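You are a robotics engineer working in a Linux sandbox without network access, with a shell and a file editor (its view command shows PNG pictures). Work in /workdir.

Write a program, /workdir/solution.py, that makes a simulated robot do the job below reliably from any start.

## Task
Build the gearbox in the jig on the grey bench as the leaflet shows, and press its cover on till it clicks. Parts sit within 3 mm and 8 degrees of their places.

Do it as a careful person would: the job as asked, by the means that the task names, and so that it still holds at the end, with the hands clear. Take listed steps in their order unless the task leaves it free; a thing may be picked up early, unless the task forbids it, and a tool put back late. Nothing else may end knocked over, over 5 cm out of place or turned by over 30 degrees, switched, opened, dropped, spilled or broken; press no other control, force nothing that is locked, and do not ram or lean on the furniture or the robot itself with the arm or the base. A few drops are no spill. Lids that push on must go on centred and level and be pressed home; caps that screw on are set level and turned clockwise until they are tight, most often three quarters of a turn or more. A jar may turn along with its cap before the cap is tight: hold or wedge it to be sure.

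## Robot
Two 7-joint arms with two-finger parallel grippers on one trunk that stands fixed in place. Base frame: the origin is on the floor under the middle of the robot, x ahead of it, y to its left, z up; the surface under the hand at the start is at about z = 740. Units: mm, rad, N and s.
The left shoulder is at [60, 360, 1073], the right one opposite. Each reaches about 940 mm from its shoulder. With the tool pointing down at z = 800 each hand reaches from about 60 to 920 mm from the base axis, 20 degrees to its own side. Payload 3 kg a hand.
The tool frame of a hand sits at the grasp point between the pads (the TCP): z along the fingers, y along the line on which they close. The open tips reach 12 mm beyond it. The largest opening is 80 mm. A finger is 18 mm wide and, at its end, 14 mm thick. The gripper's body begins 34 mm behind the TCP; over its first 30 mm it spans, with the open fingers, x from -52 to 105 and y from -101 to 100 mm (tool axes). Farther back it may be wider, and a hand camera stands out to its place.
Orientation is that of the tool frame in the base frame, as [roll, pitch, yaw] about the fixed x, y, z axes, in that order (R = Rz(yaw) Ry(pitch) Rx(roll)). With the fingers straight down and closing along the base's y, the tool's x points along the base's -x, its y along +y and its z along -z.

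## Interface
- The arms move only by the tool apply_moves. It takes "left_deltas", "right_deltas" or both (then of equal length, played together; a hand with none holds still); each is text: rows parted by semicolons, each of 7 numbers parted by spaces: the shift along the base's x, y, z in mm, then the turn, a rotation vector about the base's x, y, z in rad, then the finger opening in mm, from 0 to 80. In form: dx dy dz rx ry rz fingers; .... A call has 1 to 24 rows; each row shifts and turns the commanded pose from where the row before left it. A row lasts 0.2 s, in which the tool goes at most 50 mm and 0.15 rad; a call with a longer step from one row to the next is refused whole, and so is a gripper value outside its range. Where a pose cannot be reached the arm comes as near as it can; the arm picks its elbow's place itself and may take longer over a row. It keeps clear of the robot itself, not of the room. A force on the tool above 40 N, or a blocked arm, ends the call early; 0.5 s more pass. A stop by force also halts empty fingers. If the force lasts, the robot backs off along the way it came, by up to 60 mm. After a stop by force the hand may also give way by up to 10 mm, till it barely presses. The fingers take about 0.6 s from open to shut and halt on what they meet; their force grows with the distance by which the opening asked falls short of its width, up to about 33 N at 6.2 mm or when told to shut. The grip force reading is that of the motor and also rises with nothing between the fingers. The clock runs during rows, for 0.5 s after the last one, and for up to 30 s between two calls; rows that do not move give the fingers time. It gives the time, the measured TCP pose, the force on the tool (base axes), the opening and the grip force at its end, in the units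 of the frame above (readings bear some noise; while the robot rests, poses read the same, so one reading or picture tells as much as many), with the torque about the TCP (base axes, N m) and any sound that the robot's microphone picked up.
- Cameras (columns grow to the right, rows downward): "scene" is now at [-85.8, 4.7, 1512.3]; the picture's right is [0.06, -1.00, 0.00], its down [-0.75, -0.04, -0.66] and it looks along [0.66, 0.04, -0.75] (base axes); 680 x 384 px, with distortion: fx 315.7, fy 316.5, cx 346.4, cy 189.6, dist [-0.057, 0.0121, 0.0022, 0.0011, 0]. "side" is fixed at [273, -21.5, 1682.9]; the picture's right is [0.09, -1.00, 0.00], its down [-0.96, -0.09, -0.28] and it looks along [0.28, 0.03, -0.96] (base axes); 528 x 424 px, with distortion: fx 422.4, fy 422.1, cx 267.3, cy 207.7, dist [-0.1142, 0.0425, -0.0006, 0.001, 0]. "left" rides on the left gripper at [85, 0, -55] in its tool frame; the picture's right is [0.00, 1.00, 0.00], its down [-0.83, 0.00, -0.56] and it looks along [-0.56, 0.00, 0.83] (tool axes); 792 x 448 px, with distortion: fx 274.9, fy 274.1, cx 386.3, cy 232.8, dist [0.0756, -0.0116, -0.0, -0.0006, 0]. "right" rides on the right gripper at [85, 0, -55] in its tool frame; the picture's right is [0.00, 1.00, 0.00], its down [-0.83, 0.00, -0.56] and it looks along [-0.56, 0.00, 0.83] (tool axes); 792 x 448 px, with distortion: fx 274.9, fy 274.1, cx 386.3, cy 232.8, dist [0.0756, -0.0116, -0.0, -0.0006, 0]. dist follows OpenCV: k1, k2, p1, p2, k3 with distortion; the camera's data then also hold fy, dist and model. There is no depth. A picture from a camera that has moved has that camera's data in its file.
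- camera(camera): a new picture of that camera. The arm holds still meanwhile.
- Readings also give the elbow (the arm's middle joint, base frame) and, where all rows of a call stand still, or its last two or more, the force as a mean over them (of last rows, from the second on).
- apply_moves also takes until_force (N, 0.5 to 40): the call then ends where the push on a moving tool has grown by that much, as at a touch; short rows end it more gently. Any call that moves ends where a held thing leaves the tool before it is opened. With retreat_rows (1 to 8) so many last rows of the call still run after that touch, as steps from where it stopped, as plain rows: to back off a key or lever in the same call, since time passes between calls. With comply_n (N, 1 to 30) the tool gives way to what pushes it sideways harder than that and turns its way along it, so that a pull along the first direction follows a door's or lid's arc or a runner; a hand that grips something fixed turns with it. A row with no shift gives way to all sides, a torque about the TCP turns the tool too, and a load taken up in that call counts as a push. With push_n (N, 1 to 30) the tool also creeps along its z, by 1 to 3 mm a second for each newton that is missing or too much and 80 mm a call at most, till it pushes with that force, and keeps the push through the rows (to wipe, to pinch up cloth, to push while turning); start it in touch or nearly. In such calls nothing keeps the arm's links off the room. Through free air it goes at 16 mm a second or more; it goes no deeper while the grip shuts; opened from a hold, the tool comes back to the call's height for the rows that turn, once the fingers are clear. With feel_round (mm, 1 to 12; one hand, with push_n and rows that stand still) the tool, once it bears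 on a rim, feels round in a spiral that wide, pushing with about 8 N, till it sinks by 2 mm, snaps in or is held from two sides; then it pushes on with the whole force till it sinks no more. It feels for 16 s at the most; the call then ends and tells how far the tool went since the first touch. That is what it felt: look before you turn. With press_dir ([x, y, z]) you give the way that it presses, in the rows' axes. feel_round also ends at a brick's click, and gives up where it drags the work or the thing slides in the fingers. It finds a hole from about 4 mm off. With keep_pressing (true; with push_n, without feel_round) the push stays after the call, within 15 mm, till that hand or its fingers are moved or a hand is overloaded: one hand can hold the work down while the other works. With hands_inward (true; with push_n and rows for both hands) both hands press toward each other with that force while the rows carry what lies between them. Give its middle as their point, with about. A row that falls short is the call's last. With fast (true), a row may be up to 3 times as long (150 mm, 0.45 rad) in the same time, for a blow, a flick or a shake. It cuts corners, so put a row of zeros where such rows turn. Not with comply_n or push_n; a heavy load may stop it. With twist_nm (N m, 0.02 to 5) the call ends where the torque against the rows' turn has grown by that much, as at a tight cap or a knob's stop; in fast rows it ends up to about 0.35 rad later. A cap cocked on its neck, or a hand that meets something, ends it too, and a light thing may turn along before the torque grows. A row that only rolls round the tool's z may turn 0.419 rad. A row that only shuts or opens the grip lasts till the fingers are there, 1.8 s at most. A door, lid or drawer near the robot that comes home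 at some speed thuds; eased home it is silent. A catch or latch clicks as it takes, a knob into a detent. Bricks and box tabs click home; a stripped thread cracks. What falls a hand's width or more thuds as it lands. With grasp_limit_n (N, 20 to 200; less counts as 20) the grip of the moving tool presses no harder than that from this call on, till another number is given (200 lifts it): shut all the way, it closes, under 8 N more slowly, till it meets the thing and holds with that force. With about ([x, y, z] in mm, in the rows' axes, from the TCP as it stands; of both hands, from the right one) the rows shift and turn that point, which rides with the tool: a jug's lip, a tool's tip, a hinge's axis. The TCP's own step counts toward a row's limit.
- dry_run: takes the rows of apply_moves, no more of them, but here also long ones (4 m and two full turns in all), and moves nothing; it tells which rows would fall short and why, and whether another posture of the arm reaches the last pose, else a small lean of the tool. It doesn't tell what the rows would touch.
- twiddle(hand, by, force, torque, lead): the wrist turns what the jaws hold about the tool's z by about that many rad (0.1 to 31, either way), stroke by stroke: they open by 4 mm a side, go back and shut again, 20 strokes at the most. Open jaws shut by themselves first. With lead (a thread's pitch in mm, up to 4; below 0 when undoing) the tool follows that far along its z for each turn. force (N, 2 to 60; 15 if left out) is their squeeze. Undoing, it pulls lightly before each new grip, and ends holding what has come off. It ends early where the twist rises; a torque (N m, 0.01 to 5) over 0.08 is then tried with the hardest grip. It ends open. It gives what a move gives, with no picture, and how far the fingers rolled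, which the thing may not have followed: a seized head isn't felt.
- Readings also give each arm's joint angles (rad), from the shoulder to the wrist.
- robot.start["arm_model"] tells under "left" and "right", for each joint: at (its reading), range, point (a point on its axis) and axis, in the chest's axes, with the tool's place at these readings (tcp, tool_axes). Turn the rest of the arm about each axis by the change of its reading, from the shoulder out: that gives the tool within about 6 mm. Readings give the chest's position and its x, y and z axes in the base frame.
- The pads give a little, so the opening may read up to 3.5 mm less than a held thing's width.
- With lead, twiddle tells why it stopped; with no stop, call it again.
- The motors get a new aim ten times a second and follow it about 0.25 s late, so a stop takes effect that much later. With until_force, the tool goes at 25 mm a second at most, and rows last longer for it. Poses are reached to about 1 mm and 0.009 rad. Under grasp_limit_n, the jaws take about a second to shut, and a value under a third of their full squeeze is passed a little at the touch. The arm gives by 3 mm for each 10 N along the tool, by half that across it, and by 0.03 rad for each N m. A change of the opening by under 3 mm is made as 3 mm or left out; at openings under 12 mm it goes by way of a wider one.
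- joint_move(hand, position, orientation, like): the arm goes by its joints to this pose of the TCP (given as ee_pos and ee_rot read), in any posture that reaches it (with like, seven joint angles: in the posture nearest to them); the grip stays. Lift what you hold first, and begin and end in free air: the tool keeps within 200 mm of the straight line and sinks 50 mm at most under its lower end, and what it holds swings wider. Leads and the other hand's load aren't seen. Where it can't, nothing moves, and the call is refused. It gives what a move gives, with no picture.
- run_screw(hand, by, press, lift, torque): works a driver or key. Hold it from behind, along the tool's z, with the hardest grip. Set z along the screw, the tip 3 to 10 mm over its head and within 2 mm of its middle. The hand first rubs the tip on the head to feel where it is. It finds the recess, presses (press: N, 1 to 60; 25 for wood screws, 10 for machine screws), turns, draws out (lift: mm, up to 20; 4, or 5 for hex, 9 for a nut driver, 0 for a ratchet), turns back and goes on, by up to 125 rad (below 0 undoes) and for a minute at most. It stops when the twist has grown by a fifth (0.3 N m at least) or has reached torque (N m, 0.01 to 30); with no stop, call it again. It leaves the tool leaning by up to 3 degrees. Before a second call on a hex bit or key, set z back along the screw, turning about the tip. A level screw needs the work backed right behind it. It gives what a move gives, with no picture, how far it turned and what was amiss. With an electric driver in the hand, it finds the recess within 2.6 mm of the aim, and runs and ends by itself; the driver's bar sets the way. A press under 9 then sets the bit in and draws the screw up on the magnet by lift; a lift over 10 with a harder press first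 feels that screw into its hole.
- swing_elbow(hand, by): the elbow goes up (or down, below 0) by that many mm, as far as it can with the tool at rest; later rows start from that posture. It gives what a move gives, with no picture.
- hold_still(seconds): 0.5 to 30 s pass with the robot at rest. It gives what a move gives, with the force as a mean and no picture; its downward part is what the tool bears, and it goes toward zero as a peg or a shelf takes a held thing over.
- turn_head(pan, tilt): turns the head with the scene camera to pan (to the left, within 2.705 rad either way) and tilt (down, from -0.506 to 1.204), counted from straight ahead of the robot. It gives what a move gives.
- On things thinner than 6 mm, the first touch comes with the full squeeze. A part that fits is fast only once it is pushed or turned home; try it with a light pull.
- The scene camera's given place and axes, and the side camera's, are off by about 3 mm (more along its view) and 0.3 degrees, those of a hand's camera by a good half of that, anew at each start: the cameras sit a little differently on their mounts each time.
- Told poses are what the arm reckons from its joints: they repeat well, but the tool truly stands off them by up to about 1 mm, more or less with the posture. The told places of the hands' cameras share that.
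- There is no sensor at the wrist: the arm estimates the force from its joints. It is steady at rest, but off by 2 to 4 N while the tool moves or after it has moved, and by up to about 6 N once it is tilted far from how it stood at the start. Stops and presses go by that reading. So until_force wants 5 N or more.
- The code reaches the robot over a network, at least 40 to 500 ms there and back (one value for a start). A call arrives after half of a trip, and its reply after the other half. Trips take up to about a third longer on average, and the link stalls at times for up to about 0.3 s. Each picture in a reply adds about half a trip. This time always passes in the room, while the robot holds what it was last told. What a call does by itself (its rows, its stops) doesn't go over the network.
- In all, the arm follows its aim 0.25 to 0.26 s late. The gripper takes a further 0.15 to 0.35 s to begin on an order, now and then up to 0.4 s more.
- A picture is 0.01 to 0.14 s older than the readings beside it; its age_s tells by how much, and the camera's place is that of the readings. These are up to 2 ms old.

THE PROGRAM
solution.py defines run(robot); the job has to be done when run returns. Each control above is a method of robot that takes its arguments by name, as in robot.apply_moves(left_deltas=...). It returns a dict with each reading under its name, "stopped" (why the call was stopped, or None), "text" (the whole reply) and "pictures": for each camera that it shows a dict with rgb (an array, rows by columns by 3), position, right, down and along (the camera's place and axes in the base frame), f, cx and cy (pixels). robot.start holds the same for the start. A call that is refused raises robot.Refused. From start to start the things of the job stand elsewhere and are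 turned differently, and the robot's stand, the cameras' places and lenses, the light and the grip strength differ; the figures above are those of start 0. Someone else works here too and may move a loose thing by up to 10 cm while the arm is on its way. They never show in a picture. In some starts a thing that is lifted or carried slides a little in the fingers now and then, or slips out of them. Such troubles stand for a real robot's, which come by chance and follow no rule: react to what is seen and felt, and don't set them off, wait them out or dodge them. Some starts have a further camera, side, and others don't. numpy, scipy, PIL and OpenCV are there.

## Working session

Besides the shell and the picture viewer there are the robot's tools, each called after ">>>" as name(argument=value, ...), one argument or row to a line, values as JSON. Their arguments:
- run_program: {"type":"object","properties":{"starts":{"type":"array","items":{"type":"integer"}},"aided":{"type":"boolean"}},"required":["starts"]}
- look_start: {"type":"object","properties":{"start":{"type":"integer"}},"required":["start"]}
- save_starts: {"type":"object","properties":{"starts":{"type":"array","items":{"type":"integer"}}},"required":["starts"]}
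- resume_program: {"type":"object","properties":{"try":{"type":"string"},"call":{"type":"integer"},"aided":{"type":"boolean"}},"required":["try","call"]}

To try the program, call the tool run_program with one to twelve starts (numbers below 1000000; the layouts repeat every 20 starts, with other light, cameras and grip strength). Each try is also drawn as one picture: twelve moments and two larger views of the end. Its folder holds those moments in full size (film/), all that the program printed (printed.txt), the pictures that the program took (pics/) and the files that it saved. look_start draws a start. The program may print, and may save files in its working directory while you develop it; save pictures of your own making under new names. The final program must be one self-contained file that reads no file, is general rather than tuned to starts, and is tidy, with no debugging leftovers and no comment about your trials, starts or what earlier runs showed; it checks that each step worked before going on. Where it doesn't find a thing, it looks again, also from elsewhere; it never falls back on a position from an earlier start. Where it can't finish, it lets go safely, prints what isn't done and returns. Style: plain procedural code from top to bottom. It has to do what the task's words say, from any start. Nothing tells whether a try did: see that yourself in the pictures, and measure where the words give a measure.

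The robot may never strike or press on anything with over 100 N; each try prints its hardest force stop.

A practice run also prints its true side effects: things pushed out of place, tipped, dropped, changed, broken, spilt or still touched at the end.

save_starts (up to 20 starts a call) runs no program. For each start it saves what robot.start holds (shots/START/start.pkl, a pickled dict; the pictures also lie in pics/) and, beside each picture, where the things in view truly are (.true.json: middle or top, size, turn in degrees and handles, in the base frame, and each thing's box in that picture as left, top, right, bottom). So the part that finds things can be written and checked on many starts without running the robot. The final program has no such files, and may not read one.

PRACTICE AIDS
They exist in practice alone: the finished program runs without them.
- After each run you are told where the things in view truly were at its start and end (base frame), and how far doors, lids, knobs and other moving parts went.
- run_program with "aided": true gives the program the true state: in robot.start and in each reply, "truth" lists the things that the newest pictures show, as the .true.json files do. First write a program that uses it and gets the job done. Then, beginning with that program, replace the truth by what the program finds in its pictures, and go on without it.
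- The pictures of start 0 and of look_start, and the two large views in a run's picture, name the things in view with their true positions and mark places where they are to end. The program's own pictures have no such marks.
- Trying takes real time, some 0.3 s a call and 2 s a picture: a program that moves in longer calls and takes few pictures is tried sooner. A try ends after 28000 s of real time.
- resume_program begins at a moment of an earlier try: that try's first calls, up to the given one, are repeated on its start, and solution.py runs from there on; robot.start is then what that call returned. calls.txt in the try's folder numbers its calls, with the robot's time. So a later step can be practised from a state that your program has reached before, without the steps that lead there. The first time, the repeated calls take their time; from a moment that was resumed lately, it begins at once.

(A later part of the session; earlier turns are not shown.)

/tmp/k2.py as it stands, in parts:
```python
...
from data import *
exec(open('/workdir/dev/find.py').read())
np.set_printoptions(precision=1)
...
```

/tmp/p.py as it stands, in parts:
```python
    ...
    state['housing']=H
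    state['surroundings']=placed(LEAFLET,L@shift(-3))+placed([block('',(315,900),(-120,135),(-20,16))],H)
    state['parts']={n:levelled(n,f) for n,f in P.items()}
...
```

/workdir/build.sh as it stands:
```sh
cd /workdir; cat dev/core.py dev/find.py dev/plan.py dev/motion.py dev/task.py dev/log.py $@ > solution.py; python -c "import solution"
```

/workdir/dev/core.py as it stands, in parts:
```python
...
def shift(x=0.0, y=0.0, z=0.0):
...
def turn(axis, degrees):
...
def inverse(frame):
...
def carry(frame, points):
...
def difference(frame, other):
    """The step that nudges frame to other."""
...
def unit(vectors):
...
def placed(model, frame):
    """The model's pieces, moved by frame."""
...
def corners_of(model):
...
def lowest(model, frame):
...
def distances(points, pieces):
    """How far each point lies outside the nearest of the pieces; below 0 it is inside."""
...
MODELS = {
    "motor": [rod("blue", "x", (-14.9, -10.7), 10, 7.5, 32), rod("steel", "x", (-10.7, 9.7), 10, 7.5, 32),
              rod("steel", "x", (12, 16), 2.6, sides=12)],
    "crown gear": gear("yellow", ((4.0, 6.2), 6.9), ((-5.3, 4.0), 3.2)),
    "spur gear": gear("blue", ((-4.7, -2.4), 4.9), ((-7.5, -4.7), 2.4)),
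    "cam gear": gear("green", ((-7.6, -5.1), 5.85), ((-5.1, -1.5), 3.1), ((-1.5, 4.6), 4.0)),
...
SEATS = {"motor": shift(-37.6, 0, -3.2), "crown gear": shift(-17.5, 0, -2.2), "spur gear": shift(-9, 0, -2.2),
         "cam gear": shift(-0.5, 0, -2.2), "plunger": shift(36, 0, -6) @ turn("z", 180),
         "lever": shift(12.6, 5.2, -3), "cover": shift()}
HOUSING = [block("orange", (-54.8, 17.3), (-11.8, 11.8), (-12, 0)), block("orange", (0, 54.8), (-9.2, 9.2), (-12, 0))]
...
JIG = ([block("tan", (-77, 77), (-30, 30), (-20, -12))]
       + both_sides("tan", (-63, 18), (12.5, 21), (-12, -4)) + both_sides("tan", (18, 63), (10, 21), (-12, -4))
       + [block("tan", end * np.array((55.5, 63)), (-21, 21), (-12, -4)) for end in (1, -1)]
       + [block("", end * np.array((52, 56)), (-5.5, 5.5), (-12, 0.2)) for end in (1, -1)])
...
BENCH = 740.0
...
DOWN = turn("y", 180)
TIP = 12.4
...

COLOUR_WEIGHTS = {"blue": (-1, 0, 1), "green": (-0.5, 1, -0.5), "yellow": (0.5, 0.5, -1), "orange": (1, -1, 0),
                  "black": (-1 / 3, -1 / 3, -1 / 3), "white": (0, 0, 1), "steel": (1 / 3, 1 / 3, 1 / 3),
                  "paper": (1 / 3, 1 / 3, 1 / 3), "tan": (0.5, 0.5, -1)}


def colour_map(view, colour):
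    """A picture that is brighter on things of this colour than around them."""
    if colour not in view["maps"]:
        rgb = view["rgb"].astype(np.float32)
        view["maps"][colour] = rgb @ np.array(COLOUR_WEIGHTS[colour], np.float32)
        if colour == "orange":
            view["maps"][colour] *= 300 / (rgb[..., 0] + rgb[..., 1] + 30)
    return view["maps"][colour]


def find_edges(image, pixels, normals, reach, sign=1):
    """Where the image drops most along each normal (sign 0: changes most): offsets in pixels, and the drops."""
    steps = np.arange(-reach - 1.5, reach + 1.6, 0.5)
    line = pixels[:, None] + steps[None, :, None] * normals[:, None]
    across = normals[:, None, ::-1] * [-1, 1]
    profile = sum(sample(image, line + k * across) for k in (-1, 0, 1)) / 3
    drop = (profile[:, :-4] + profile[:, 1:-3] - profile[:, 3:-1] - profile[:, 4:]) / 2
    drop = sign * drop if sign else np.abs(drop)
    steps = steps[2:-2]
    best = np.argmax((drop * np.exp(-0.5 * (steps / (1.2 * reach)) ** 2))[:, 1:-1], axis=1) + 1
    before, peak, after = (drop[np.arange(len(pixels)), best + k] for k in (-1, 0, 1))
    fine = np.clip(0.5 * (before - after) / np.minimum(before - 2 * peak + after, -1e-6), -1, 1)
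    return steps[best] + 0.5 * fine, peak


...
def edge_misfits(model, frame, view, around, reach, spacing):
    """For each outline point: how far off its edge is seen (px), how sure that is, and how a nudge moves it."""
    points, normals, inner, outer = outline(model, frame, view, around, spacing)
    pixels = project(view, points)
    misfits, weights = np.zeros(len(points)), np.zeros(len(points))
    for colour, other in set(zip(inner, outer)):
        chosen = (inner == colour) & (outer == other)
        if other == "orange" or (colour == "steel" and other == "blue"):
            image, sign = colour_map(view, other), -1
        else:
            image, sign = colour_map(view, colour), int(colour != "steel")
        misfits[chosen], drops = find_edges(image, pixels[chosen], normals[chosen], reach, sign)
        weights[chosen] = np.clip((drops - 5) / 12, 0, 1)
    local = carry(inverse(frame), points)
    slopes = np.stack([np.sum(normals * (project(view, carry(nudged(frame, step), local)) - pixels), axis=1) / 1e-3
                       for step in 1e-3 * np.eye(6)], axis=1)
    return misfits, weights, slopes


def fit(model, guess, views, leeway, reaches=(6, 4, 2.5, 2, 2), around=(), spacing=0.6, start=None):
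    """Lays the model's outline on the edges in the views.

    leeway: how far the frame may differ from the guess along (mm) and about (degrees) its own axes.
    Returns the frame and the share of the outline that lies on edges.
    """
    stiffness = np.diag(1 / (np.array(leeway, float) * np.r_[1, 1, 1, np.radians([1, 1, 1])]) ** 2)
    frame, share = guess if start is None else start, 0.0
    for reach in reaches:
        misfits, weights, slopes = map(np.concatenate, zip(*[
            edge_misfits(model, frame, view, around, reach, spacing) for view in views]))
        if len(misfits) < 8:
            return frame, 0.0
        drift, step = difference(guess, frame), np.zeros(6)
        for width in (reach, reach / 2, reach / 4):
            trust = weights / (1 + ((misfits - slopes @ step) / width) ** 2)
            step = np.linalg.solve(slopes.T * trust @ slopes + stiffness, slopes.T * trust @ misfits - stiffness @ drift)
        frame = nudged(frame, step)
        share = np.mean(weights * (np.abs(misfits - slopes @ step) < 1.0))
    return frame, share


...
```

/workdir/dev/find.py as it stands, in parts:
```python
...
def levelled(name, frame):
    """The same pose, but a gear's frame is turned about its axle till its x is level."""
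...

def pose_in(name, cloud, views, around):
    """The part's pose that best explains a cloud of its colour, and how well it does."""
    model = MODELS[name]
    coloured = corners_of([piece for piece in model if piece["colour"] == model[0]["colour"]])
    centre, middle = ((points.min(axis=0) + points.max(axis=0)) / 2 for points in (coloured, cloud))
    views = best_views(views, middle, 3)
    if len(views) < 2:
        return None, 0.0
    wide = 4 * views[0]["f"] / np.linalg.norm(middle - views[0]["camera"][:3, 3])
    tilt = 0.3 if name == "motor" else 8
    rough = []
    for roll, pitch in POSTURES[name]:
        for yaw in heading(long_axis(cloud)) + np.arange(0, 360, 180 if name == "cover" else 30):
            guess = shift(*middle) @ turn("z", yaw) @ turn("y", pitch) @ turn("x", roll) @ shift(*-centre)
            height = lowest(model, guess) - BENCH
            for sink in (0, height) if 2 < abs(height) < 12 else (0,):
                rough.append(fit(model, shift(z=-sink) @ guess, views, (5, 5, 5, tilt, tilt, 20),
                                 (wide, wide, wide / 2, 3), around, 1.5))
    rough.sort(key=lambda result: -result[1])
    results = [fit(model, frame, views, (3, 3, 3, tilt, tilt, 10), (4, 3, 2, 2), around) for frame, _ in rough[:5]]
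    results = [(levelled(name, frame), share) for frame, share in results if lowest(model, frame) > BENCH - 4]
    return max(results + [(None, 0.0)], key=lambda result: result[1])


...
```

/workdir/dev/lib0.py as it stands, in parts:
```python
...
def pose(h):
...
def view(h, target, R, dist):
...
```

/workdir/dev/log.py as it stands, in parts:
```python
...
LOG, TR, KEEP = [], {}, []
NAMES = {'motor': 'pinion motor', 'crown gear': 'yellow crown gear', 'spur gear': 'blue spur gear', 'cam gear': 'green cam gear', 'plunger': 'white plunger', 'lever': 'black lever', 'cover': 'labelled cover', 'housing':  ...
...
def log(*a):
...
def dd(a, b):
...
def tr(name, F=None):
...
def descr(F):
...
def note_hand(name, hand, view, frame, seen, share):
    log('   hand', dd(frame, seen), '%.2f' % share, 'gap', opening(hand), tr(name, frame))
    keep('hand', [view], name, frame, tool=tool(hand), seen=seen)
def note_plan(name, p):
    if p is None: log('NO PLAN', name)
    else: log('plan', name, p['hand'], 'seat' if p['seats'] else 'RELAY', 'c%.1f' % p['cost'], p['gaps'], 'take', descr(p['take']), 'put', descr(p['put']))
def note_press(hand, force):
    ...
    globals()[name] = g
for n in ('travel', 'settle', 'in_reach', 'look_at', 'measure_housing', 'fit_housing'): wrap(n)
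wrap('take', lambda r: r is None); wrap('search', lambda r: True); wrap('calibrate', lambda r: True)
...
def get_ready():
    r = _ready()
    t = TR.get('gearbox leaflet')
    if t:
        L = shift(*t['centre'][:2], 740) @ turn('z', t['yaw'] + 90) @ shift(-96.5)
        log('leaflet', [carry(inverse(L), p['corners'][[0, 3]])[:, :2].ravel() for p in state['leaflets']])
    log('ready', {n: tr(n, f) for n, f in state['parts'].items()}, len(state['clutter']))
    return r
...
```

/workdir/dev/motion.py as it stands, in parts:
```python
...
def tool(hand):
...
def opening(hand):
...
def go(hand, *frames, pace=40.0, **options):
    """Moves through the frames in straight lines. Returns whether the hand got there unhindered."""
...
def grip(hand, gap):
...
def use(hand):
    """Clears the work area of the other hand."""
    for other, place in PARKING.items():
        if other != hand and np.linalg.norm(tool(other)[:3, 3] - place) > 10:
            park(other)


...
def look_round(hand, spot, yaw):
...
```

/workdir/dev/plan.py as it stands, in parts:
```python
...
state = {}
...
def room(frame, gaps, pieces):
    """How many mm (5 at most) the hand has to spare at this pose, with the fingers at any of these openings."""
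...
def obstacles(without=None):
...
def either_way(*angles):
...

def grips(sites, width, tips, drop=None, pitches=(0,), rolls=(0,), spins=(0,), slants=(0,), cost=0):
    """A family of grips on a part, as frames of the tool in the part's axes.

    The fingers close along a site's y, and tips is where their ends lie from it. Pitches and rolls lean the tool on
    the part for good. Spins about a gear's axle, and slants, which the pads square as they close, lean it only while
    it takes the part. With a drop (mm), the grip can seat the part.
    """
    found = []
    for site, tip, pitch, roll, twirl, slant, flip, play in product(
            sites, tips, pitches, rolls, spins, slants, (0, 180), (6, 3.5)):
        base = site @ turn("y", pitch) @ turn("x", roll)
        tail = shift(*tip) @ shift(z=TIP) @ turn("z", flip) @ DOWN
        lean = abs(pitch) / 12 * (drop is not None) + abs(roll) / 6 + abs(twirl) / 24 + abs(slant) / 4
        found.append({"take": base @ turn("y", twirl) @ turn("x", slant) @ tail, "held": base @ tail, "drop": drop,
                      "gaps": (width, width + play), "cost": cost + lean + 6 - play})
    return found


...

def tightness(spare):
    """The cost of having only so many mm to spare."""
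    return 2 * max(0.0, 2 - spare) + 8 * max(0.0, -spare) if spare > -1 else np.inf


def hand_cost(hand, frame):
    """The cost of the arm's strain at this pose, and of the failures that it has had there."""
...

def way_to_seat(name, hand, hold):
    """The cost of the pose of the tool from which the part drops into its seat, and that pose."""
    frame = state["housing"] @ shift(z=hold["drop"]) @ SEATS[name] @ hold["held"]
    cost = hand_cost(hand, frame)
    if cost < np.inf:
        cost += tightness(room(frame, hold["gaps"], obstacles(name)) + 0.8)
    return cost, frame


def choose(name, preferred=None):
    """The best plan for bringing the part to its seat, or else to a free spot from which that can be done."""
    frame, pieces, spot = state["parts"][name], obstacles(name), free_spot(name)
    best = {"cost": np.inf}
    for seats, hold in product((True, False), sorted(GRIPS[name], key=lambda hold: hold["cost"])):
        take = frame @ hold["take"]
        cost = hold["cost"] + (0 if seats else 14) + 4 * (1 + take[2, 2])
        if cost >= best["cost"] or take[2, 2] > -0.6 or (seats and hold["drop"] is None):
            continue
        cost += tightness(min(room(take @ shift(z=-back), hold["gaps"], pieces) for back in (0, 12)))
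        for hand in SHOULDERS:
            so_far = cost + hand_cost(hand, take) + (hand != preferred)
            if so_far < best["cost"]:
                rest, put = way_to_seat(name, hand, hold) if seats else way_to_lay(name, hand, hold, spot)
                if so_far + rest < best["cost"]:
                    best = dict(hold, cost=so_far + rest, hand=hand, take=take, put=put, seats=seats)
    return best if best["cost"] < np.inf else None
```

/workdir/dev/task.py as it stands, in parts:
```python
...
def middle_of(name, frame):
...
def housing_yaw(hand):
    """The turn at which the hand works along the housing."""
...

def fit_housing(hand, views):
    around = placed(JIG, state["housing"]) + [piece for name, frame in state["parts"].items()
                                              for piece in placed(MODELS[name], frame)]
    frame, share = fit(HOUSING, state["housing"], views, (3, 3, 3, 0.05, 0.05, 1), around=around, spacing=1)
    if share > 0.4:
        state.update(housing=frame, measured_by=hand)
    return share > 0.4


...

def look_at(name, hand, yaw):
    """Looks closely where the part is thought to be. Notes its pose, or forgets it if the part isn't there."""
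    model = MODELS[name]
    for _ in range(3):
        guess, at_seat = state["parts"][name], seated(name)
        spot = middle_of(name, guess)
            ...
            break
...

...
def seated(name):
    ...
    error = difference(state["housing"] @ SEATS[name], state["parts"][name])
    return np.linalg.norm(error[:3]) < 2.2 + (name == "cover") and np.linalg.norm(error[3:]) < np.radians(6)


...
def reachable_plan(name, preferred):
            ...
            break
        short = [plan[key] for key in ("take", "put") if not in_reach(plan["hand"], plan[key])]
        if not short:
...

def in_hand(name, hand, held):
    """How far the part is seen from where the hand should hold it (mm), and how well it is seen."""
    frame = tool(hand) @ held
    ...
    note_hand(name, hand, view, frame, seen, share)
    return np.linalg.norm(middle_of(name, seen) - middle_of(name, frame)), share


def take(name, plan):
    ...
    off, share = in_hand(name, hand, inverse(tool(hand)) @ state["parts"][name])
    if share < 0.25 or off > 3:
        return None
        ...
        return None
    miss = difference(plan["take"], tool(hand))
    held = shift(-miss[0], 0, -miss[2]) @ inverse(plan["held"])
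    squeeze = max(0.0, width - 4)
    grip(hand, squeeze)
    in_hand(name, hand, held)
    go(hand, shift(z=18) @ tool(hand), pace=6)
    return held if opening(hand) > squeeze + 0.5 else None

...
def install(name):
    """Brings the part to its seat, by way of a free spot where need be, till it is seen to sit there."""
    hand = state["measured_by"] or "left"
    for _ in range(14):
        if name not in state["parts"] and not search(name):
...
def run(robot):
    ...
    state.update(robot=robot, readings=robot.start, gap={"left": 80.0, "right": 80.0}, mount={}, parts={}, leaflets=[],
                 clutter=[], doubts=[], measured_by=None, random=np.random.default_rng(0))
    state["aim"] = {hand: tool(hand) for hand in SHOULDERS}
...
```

View /tmp/a.png

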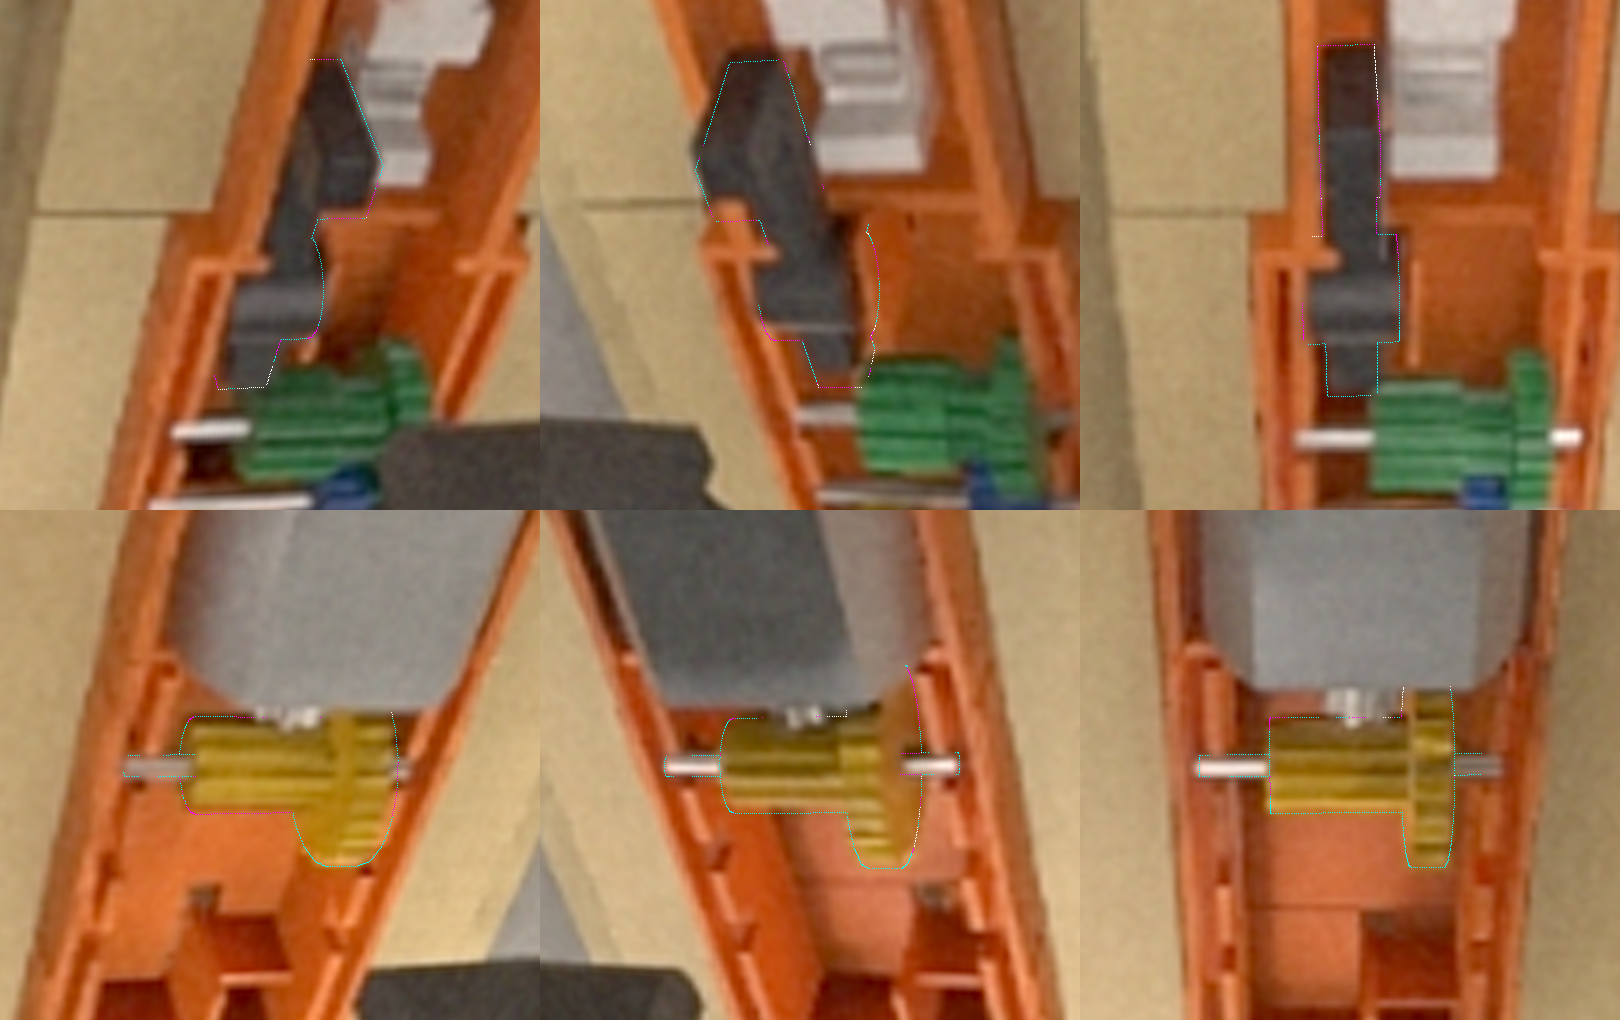

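```bash
cd /workdir; python - <<'E'
s=open('dev/core.py').read()
old=s[s.index('COLOUR_WEIGHTS = '):s.index('def find_edges')]
s=s.replace(old,'''COLOUR_WEIGHTS = {"blue": (-1, 0, 1), "green": (-0.5, 1, -0.5), "yellow": (0.5, 0.5, -1), "orange": (1, -1, 0),
                  "black": (-1 / 3, -1 / 3, -1 / 3), "white": (0, 0, 1), "steel": (1 / 3, 1 / 3, 1 / 3),
                  "paper": (1 / 3, 1 / 3, 1 / 3), "tan": (0.5, 0.5, -1), "not red": (-1, 0, 0), "not blue": (1, 0, -1)}


def colour_map(view, colour):
    """A picture that is brighter on things of this colour than around them."""
    if colour not in view["maps"]:
        rgb = view["rgb"].astype(np.float32)
        if colour == "not orange":
            view["maps"][colour] = 300 * (rgb[..., 1] - rgb[..., 0]) / (rgb[..., 0] + rgb[..., 1] + 30)
        else:
            view["maps"][colour] = rgb @ np.array(COLOUR_WEIGHTS[colour], np.float32)
    return view["maps"][colour]


def contrast(inner, outer):
    """The colour map that best tells a thing from what lies behind it."""
    if outer == "orange":
        return "not red" if inner == "black" else "not orange"
    return "not blue" if (inner, outer) == ("steel", "blue") else inner


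''')
old=s[s.index('        if other == "orange" or'):s.index('        weights[chosen] = np.clip((drops')]
s=s.replace(old,'''        kind = contrast(colour, other)
        misfits[chosen], drops = find_edges(colour_map(view, kind), pixels[chosen], normals[chosen], reach, kind == "steel")
''')
s=s.replace('''def find_edges(image, pixels, normals, reach, sign=1):
    """Where the image drops most along each normal (sign 0: changes most): offsets in pixels, and the drops."""''','''def find_edges(image, pixels, normals, reach, rises_too=False):
    """Where the image drops most along each normal: the offsets in pixels, and the drops."""''')
s=s.replace("drop = sign * drop if sign else np.abs(drop)","drop = np.abs(drop) if rises_too else drop")
open('dev/core.py','w').write(s)
s=open('dev/find.py').read()
s=s.replace('''    results = [(levelled(name, frame), share) for frame, share in results if lowest(model, frame) > BENCH - 4]
''','''    results = [(levelled(name, frame), share) for frame, share in results if possible(model, frame, around)]
''')
s=s.replace('''def pose_in(''','''def possible(model, frame, around):
    """Whether a part could lie like this, without being sunk into the bench or into other things."""
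    sunk = distances(carry(frame, corners_of(model)), around) < -1.5
    return lowest(model, frame) > BENCH - 4 and sunk.mean() < 0.1


def pose_in(''')
open('dev/find.py','w').write(s)
E
OMP_NUM_THREADS=1 python /tmp/k2.py 021_start0 021_start14
```

```text
021_start0 93 motor 0.85 [ 0.7  0.1 -0.3  0.5 -0.  -0.2] [('0.86', array([ 0.7,  0.1, -0.3,  0.1,  0.1, -0.3]))] H [614.8 -19.6 761.2] 0.75
021_start0 139 crown gear 0.71 [  0.1  -0.9   2.1 -11.9   0.6  -3. ] [('0.77', array([  0.3,  -0.9,   2. , -12.5,   0.6,  -2.9]))] H [614.7 -20.8 760.4] 0.82
021_start0 169 crown gear 0.91 [ 0.8 -1.5  2.1 -7.1  0.2  0.1] [('0.92', array([ 0.8, -1.5,  2.1, -7.2,  0.2,  0.2]))] H [614.9 -20.2 759.7] 0.97
021_start0 180 crown gear 0.80 [  0.5  -1.4   1.8 -10.1   0.1   2.1] [('0.82', array([  0.5,  -1.4,   1.8, -10.3,   0. ,   2.2]))] H [614.7 -20.3 759.6] 0.81
021_start0 212 crown gear 0.78 [ 0.9  0.3  0.6 -2.4  0.1  1.6] [('0.77', array([ 0.9,  0.3,  0.6, -2. ,  0.2,  1.4]))] H [614.6 -20.5 760.1] 0.78
021_start0 254 spur gear 0.85 [-1.  -0.2 -0.1  0.5  0.1 -0.1] [('0.88', array([-1. , -0.1,  0. ,  0.6,  0.1, -0.2]))] H [614.6 -20.5 759.9] 0.79
021_start0 286 cam gear 0.82 [-0.6 -0.6  0.  -0.3  0.   0.9] [('0.83', array([-0.8, -0.7, -0.2, -3.3, -0.1,  3.4]))] H [614.7 -20.6 760.2] 0.89
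021_start0 341 plunger 0.85 [-0.4  0.3  0.5  0.8 -0.1 -0.4] [('0.84', array([-0.6,  0.3,  0.6,  5.3, -0.5, -0.3]))] H [614.8 -20.7 760.2] 0.95
021_start0 375 lever 0.53 [-0.4  0.4  1.   2.5  3.6  0.9] [('0.55', array([-0.3,  0.3,  1.1,  2.3,  3.8,  1. ]))] H [615.  -20.5 759.8] 0.82
021_start14 99 motor 0.92 [ 0.8  0.3 -0.   0.2  0.4 -0.1] [('0.93', array([ 0.9,  0.3, -0.1,  0.3,  0.1, -0.1]))] H [615.  -19.5 760.6] 0.93
021_start14 143 crown gear 0.76 [ 0.5 -0.4  0.6 -2.1 -0.  -1.3] [('0.76', array([ 0.5, -0.4,  0.6, -2. , -0. , -1.4]))] H [615.  -20.  760.1] 0.88
```

```bash
cd /workdir; sed -i "s/for run,c in .*/for run,c in [(a.split(':')[0],int(a.split(':')[1])) for a in sys.argv[1:]]:/" /tmp/k3.py; OMP_NUM_THREADS=1 python /tmp/k3.py 021_start0:375 021_start0:93 >/dev/null
```

```text
(no output)
```

View /tmp/a.png

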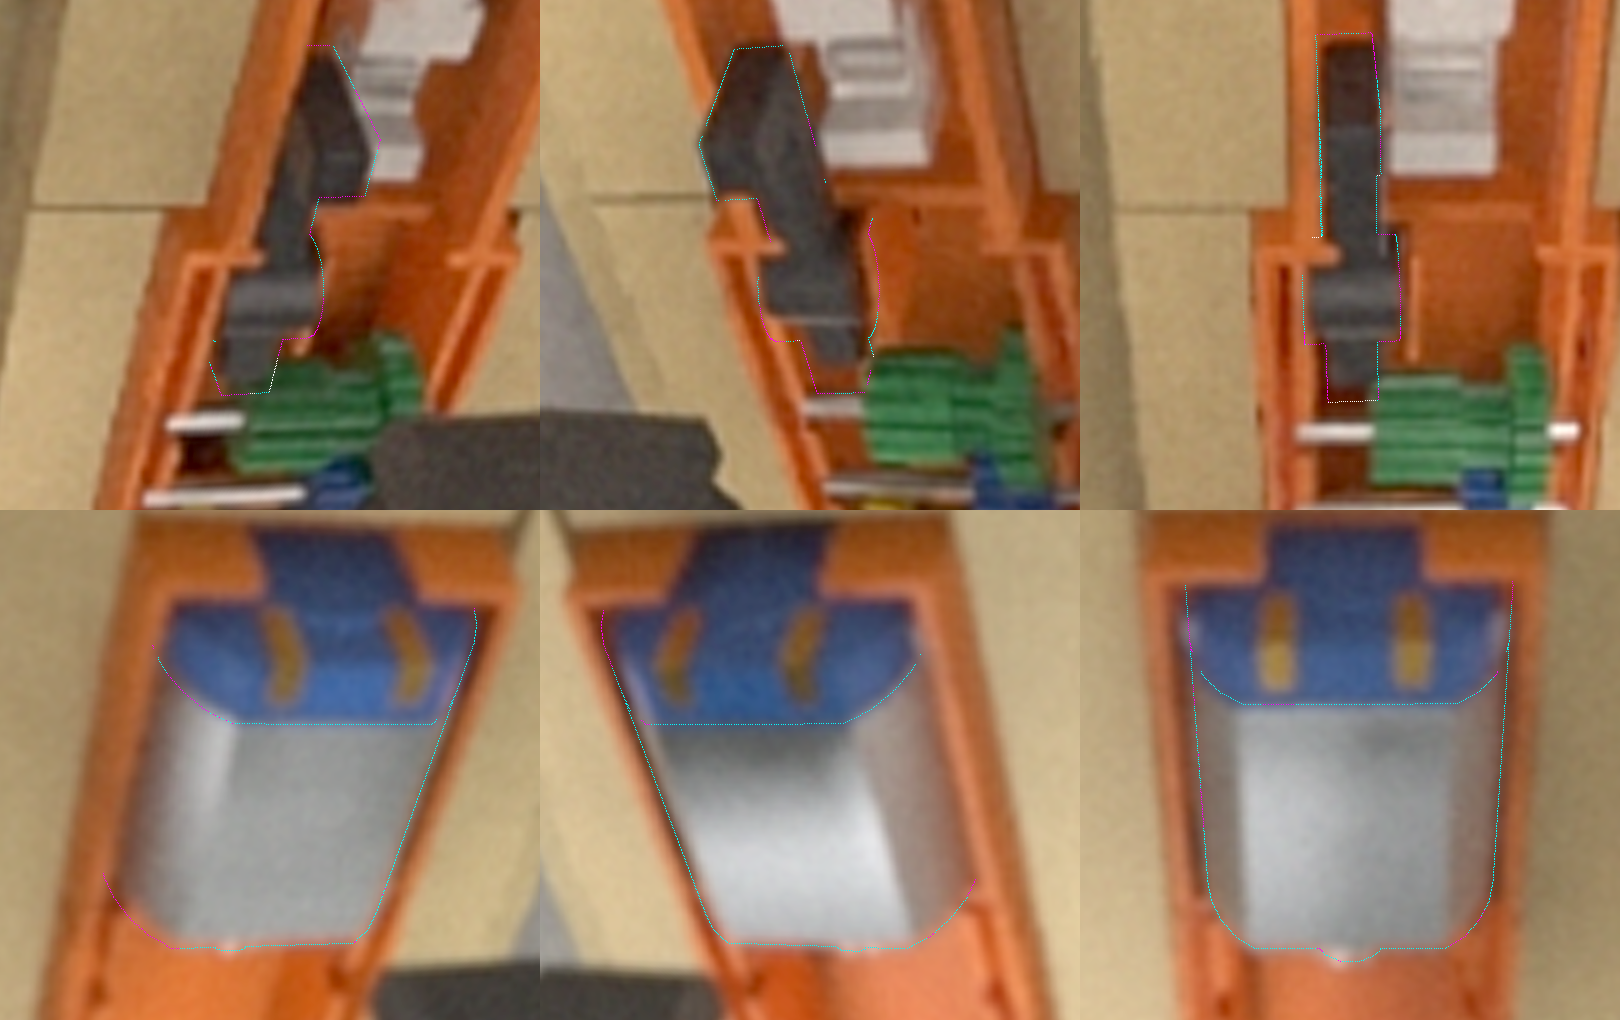

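```bash
cd /workdir; python - <<'E'
s=open('dev/core.py').read()
s=s.replace('''return "not red" if inner == "black" else "not orange"''','''return "not orange"''').replace(''' "not red": (-1, 0, 0),''','')
s=s.replace("300 * (rgb[..., 1] - rgb[..., 0]) / (rgb[..., 0] + rgb[..., 1] + 30)","450 * (rgb[..., 1] - rgb[..., 0]) / (rgb[..., 0] + rgb[..., 1] + 200)")
open('dev/core.py','w').write(s)
E
OMP_NUM_THREADS=1 python /tmp/k2.py 021_start0 021_start14 | cut -c1-150; sed -i 's/slopes @ step) < 1.0))/slopes @ step) < 1.25))/' dev/core.py;  OMP_NUM_THREADS=1 python /tmp/k2.py 021_start0 021_start14 | cut -c1-150
```

```text
021_start0 93 motor 0.81 [ 0.5  0.2 -0.2  0.5  0.2 -0. ] [('0.83', array([ 0.6,  0.2, -0.3,  0.2,  0.1, -0.1]))] H [614.8 -19.6 761.2] 0.75
021_start0 139 crown gear 0.71 [  0.1  -1.    2.  -11.8   0.5  -2.8] [('0.73', array([  0.1,  -1. ,   2.1, -13.6,   0.8,  -4.3]))] H [614.7 -20.8 760.
021_start0 169 crown gear 0.88 [ 0.8 -1.5  2.1 -6.9  0.2  0.2] [('0.88', array([ 0.8, -1.5,  2.1, -7.1,  0.2,  0.2]))] H [614.9 -20.2 759.7] 0.97
021_start0 180 crown gear 0.79 [  0.6  -1.4   1.9 -10.7   0.    2.5] [('0.81', array([  0.6,  -1.4,   2. , -11. ,  -0. ,   2.8]))] H [614.7 -20.3 759.
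021_start0 212 crown gear 0.75 [ 0.9  0.3  0.5 -2.4  0.1  1.5] [('0.75', array([ 0.9,  0.3,  0.5, -2.5,  0.1,  1.7]))] H [614.6 -20.5 760.1] 0.78
021_start0 254 spur gear 0.85 [-1.  -0.1 -0.   0.5  0.1 -0.2] [('0.92', array([-1. , -0.2, -0. , -0.9,  0.1,  1.3]))] H [614.6 -20.5 759.9] 0.79
021_start0 286 cam gear 0.86 [-0.6 -0.6 -0.1 -0.5  0.   1.1] [('0.86', array([-0.7, -0.6, -0.1, -0.5,  0. ,  1.1]))] H [614.7 -20.6 760.2] 0.89
021_start0 341 plunger 0.83 [-0.6  0.3  0.5  4.9 -0.3 -0.4] [('0.84', array([-0.6,  0.4,  0.5,  5.6, -0.4, -0.4]))] H [614.8 -20.7 760.2] 0.95
021_start0 375 lever 0.56 [-0.7  0.4 -0.1  2.4 -0.1  1. ] [('0.59', array([-0.7,  0.3, -0.1,  1.8,  0.4,  1. ]))] H [615.  -20.5 759.8] 0.82
021_start14 99 motor 0.84 [0.7 0.3 0.  0.2 0.6 0. ] [('0.84', array([ 0.9,  0.3, -0.1,  0.2,  0.1, -0.2]))] H [615.  -19.5 760.6] 0.93
021_start14 143 crown gear 0.77 [ 0.5 -0.3  0.5 -2.  -0.  -1.1] [('0.78', array([ 0.5, -0.3,  0.5, -2. , -0. , -1.3]))] H [615.  -20.  760.1] 0.88
021_start0 93 motor 0.89 [ 0.5  0.2 -0.2  0.5  0.2 -0. ] [('0.88', array([ 0.5,  0.2, -0.3,  0.1,  0.3, -0. ]))] H [614.8 -19.6 761.2] 0.89
021_start0 139 crown gear 0.78 [  0.1  -1.    2.  -11.8   0.5  -2.8] [('0.78', array([  0.1,  -1. ,   2.1, -13.6,   0.8,  -4.3]))] H [614.7 -20.8 760.
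021_start0 169 crown gear 0.91 [ 0.8 -1.5  2.1 -6.9  0.2  0.2] [('0.92', array([ 0.8, -1.5,  2.1, -7.1,  0.2,  0.2]))] H [614.9 -20.2 759.7] 0.99
021_start0 180 crown gear 0.87 [  0.6  -1.4   1.9 -10.7   0.    2.5] [('0.88', array([  0.6,  -1.4,   1.9, -10.9,  -0. ,   2.7]))] H [614.7 -20.3 759.
021_start0 212 crown gear 0.84 [ 0.9  0.3  0.5 -2.4  0.1  1.5] [('0.84', array([ 0.9,  0.3,  0.5, -2.5,  0.1,  1.7]))] H [614.6 -20.5 760.1] 0.89
021_start0 254 spur gear 0.94 [-1.  -0.1 -0.   0.5  0.1 -0.2] [('0.97', array([-1. , -0.2, -0. , -0.9,  0.1,  1.3]))] H [614.6 -20.5 759.9] 0.90
021_start0 286 cam gear 0.92 [-0.6 -0.6 -0.1 -0.5  0.   1.1] [('0.93', array([-0.7, -0.6, -0.1, -0.5,  0. ,  1.1]))] H [614.7 -20.6 760.2] 0.96
021_start0 341 plunger 0.90 [-0.6  0.3  0.5  4.9 -0.3 -0.4] [('0.90', array([-0.6,  0.4,  0.5,  5.6, -0.3, -0.4]))] H [614.8 -20.7 760.2] 0.98
021_start0 375 lever 0.64 [-0.7  0.4 -0.1  2.4 -0.1  1. ] [('0.67', array([-0.7,  0.3, -0.1,  1.8,  0.4,  1. ]))] H [615.  -20.5 759.8] 0.92
021_start14 99 motor 0.93 [0.7 0.3 0.  0.2 0.6 0. ] [('0.91', array([ 0.8,  0.3, -0. ,  0.3,  0.3,  0. ]))] H [615.  -19.5 760.6] 0.97
021_start14 143 crown gear 0.83 [ 0.5 -0.3  0.5 -2.  -0.  -1.1] [('0.85', array([ 0.5, -0.3,  0.5, -2. , -0. , -1.3]))] H [615.  -20.  760.1] 0.96
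```

```bash
cd /workdir; python - <<'E'
s=open('dev/plan.py').read()
old=s[s.index('def grips('):s.index('def tightness')]
new='''def grips(sites, width, tips, pitches=(0,), rolls=(0,), spins=(0,), slants=(0,), seats=False, cost=0):
    """A family of grips on a part, as frames of the tool in the part's axes.

    The fingers close along a site's y, and tips is where their ends lie from it. Pitches and rolls lean the tool on
    the part for good. Spins about a gear's axle, and slants, which the pads square as they close, lean it only while
    it takes the part. Only the grips that hold the part true to its axes are used to seat it.
    """
    found = []
    for site, tip, pitch, roll, twirl, slant, flip, play in product(
            sites, tips, pitches, rolls, spins, slants, (0, 180), (6, 3.5)):
        base = site @ turn("y", pitch) @ turn("x", roll)
        tail = shift(*tip) @ shift(z=TIP) @ turn("z", flip) @ DOWN
        lean = abs(pitch) / 12 * seats + abs(roll) / 6 + abs(twirl) / 24 + abs(slant) / 4
        found.append({"take": base @ turn("y", twirl) @ turn("x", slant) @ tail, "held": base @ tail, "seats": seats,
                      "gaps": (width, width + play), "cost": cost + lean + 6 - play})
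    return found


def gear_grips(middle, thickness, tips, wheel, diameter):
    return (grips([shift(y=middle)], thickness, [tips], spins=either_way(12, 24), slants=either_way(7, 14, 20), seats=True)
            + grips([shift(y=wheel) @ ENDWISE], diameter, [(0, 0, -2)], ANY_PITCH, cost=2))


ENDWISE = turn("z", 90)
ANY_PITCH = range(-180, 180, 6)
END_TIPS = [(0, 0, -2), (6, 0, -1.5), (-6, 0, -1.5)]
GRIPS = {
    "motor": grips([shift(-2)], 20, [(0, 0, -2)], either_way(6), seats=True)
    + grips([shift(-2)], 20, [(0, 0, -2)], either_way(12, 24), either_way(12, 20))
    + grips([shift(0.5) @ ENDWISE], 31, [(0, 0, -3.5)], either_way(12, 24), cost=2),
    "crown gear": gear_grips(5.1, 2.2, (2, 0, 3.7), 5.1, 13.8),
    "spur gear": gear_grips(-3.55, 2.3, (4.5, 0, 2.8), -3.55, 9.8),
    "cam gear": gear_grips(-1.5, 12.2, (2, 0, 2.4), -6.35, 11.7),
    "plunger": grips([shift(2)], 7.5, [(0, 0, -0.5)], either_way(6, 12, 24), slants=either_way(10), seats=True)
    + grips([ENDWISE], 30, END_TIPS, ANY_PITCH, cost=2),
    "lever": grips([shift(2)], 6.4, [(0, 0, 0)], either_way(6, 12, 24), slants=either_way(10), seats=True)
    + grips([shift(5) @ ENDWISE], 27.1, END_TIPS, ANY_PITCH, cost=2)
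    + grips([shift(5, 0, 3) @ turn("y", -12) @ ENDWISE], 28.3, END_TIPS, ANY_PITCH, cost=3)
    + grips([shift(z=-2.9) @ turn("x", 90)], 13, END_TIPS, ANY_PITCH, cost=2),
    "cover": grips([shift(-3, 0, 1.5), shift(-20, 0, 1.5)], 24, [(0, 0, 0), (0, 0, 2)], either_way(6),
                   slants=either_way(6, 12), seats=True)
    + grips([shift(-18.85, 7.7, 5) @ ENDWISE], 72.1, [(11.4, 0, -3.5)], range(-45, 1, 9), cost=4)
    + grips([shift(-18.85, -7.7, 5) @ ENDWISE], 72.1, [(-11.4, 0, -3.5)], range(0, 46, 9), cost=4),
}
# How far above its seat each part is let go at the least and at the most, in mm.
DROPS = {"motor": (5, 8), "crown gear": (1, 5), "spur gear": (1, 6), "cam gear": (1, 5), "plunger": (6, 9),
         "lever": (3, 6.5), "cover": (3, 5)}


'''
s=s.replace(old,new)
old=s[s.index('def way_to_seat'):s.index('def choose')]
s=s.replace(old,'''def way_to_seat(name, hand, hold):
    """The cost of the lowest pose of the tool from which the part can drop into its seat, and that pose."""
    pieces, (least, most) = obstacles(name), DROPS[name]
    for drop in np.arange(least, most + 0.1, 0.5):
        frame = state["housing"] @ shift(z=drop) @ SEATS[name] @ hold["held"]
        if hand_cost(hand, frame) < np.inf and room(frame, hold["gaps"], pieces) > 0.5:
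            return hand_cost(hand, frame) + drop - least, frame
    return np.inf, None


''')
s=s.replace('''(seats and hold["drop"] is None)''','''(seats and not hold["seats"])''')
s=s.replace('''        cost = hold["cost"] + (0 if seats else 14)''','''        cost = hold["cost"] + (0 if seats else 15)''')
open('dev/plan.py','w').write(s)

s=open('dev/task.py').read()
old=s[s.index('def fit_housing'):s.index('def look_at')]
s=s.replace(old,'''def fit_housing(views):
    around = placed(JIG, state["housing"]) + [piece for name, frame in state["parts"].items()
                                              for piece in placed(MODELS[name], frame)]
    frame, share = fit(HOUSING, state["housing"], views, (3, 3, 3, 0.05, 0.05, 1), around=around, spacing=1)
    if share > 0.4:
        state["housing"] = frame
    return share > 0.4


def measure_housing(hand):
    """Measures the housing, which has some play in the jig, with the hand that is to put a part into it."""
    if state["measured_by"] != hand:
        views = look_round(hand, state["housing"][:3, 3], housing_yaw(hand))
        if len(views) > 1 and fit_housing(views):
            state["measured_by"] = hand


''')
s=s.replace("            fit_housing(hand, views)\n","            fit_housing(views)\n            state[\"measured_by\"] = None\n")
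s=s.replace('''    return np.linalg.norm(error[:3]) < 2.2 + (name == "cover") and np.linalg.norm(error[3:]) < np.radians(6)
''','''    turned = np.degrees(np.linalg.norm(error[3:] * [0.5 if name == "plunger" else 1, 1, 1]))
    return np.linalg.norm(error[:3]) < (3 if name == "cover" else 2) and turned < 5.5
''')
s=s.replace('''        short = [plan[key]''','''        use(plan["hand"])
        short = [plan[key]''')
s=s.replace('''    return np.linalg.norm(middle_of(name, seen) - middle_of(name, frame)), share
''','''    sight = unit(middle_of(name, frame) - view["camera"][:3, 3])
    return np.linalg.norm(np.cross(middle_of(name, seen) - middle_of(name, frame), sight)), share
''')
s=s.replace('''    miss = difference(plan["take"], tool(hand))
    held = shift(-miss[0], 0, -miss[2]) @ inverse(plan["held"])
    squeeze = max(0.0, width - 4)
    grip(hand, squeeze)
''','''    squeeze = max(0.0, width - 4)
    grip(hand, squeeze)
    miss = difference(plan["take"], tool(hand))
    held = shift(-miss[0], 0, -miss[2]) @ inverse(plan["held"])
''')
s=s.replace("if share < 0.25 or off > 3:","if share < 0.25 or off > 2:")
s=s.replace('''    hand = state["measured_by"] or "left"
    for _ in range(14):''','''    hand = state["hand"]
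    for _ in range(14):''')
s=s.replace('''    hand = state["measured_by"]
    above''','''    hand = state["hand"]
    above''')
s=s.replace('''        in_hand(name, hand, held)
        if go(hand, lowered''','''        in_hand(name, hand, held)
        if go(hand, lowered''')
s=s.replace("measured_by=None, random","measured_by=None, hand=\"left\", random")
open('dev/task.py','w').write(s)
s=open('dev/motion.py').read()
s=s.replace('''    """Clears the work area of the other hand."""
''','''    """Clears the work area of the other hand."""
    state["hand"] = hand
''')
open('dev/motion.py','w').write(s)

s=open('dev/log.py').read()
s=s.replace("'look_at', 'measure_housing', 'fit_housing'","'look_at', 'fit_housing'")
s=s.replace('''    log('   hand', dd(frame, seen), '%.2f' % share, 'gap', opening(hand), tr(name, frame))
''','''    sight = unit(middle_of(name, frame) - view["camera"][:3, 3]); d = middle_of(name, seen) - middle_of(name, frame)
    r = view['camera'][:3, 0]; extra = ''
    H = state['housing']
    if np.linalg.norm(frame[:2, 3] - H[:2, 3]) < 45 and name != 'cover':
        around = placed(JIG, H) + placed(MODELS[name], frame) + [p for n, f in state['parts'].items() for p in placed(MODELS[n], f)]
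        H2, s2 = fit(HOUSING, H, [view], (2, 2, .01, .01, .01, 1), around=around, spacing=1)
        extra = 'Hagain %s %.2f' % (dd(H @ shift(SEATS[name][0, 3]), H2 @ shift(SEATS[name][0, 3]))[[0, 1, 5]], s2)
    log('   hand', np.array([d @ r, d @ np.cross(sight, r), d @ sight]), dd(frame, seen)[3:], '%.2f' % share, 'gap', opening(hand), tr(name, frame), extra)
''')
s=s.replace("log('ready', {n: tr(n, f) for n, f in state['parts'].items()}, len(state['clutter']))","log('ready', [n for n in MODELS if n not in state['parts'] or NAMES[n] in TR and np.linalg.norm(np.array(TR[NAMES[n]]['centre']) - middle_of(n, state['parts'][n])) > 5], len(state['clutter']))")
s=s.replace("'put', descr(p['put']))","'put', descr(p['put']), 'drop %.1f' % (p['put'] @ inverse(p['held']) - state['housing'] @ SEATS[name])[2, 3])")
open('dev/log.py','w').write(s)
E
sed -i "s/state\['surroundings'\]=/state['doubts']=[]; state['clutter']=[]; state['leaflets']=/" /tmp/p.py
export OMP_NUM_THREADS=1; python /tmp/p.py 0 1 12 16 18; sh build.sh
```

```text
0 5.1 
1 7.6 
    motor: RELAY 18.0 left w(31, 37) take yaw -2 tilt 0/0 room 3.4 strain 0.00 put [550. -20. 757.] yaw 0 tilt 0/0
    lever: RELAY 17.7 right w(6.4, 12.4) take yaw 59 tilt 24/0 room 4.4 strain 0.00 put [556. -24. 761.] yaw -29 tilt 24/0
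12 15.4 
    lever: RELAY 18.0 right w(6.4, 12.4) take yaw -194 tilt -1/0 room 5.0 strain 0.00 put [600.  28. 762.] yaw -270 tilt -1/0
    cover: RELAY 20.2 right w(72.1, 78.1) take yaw 0 tilt -19/0 room 3.1 strain 0.00 put [546.  49. 758.] yaw 0 tilt -18/0
16 17.2 
    crown gear: RELAY 18.0 left w(13.8, 19.8) take yaw -125 tilt -4/0 room 3.3 strain 0.01 put [608. -20. 758.] yaw 0 tilt 17/0
    spur gear: seat 12.1 left w(2.3, 5.8) take yaw -90 tilt 0/0 room -0.0 strain 0.00 put [711. -16. 776.] yaw -89 tilt 0/0
    lever: seat 9.6 left w(6.4, 12.4) take yaw -137 tilt 14/7 room 2.2 strain 0.29 put [720. -32. 775.] yaw -89 tilt -12/0
18 12.0 
    lever: seat 11.6 right w(6.4, 12.4) take yaw -75 tilt -25/0 room 4.0 strain 0.96 put [670. -35. 773.] yaw -270 tilt 0/0
    cover: seat 15.7 right w(24, 30) take yaw 84 tilt -6/-6 room -0.8 strain 0.21 put [665. -19. 779.] yaw -270 tilt -6/0
```

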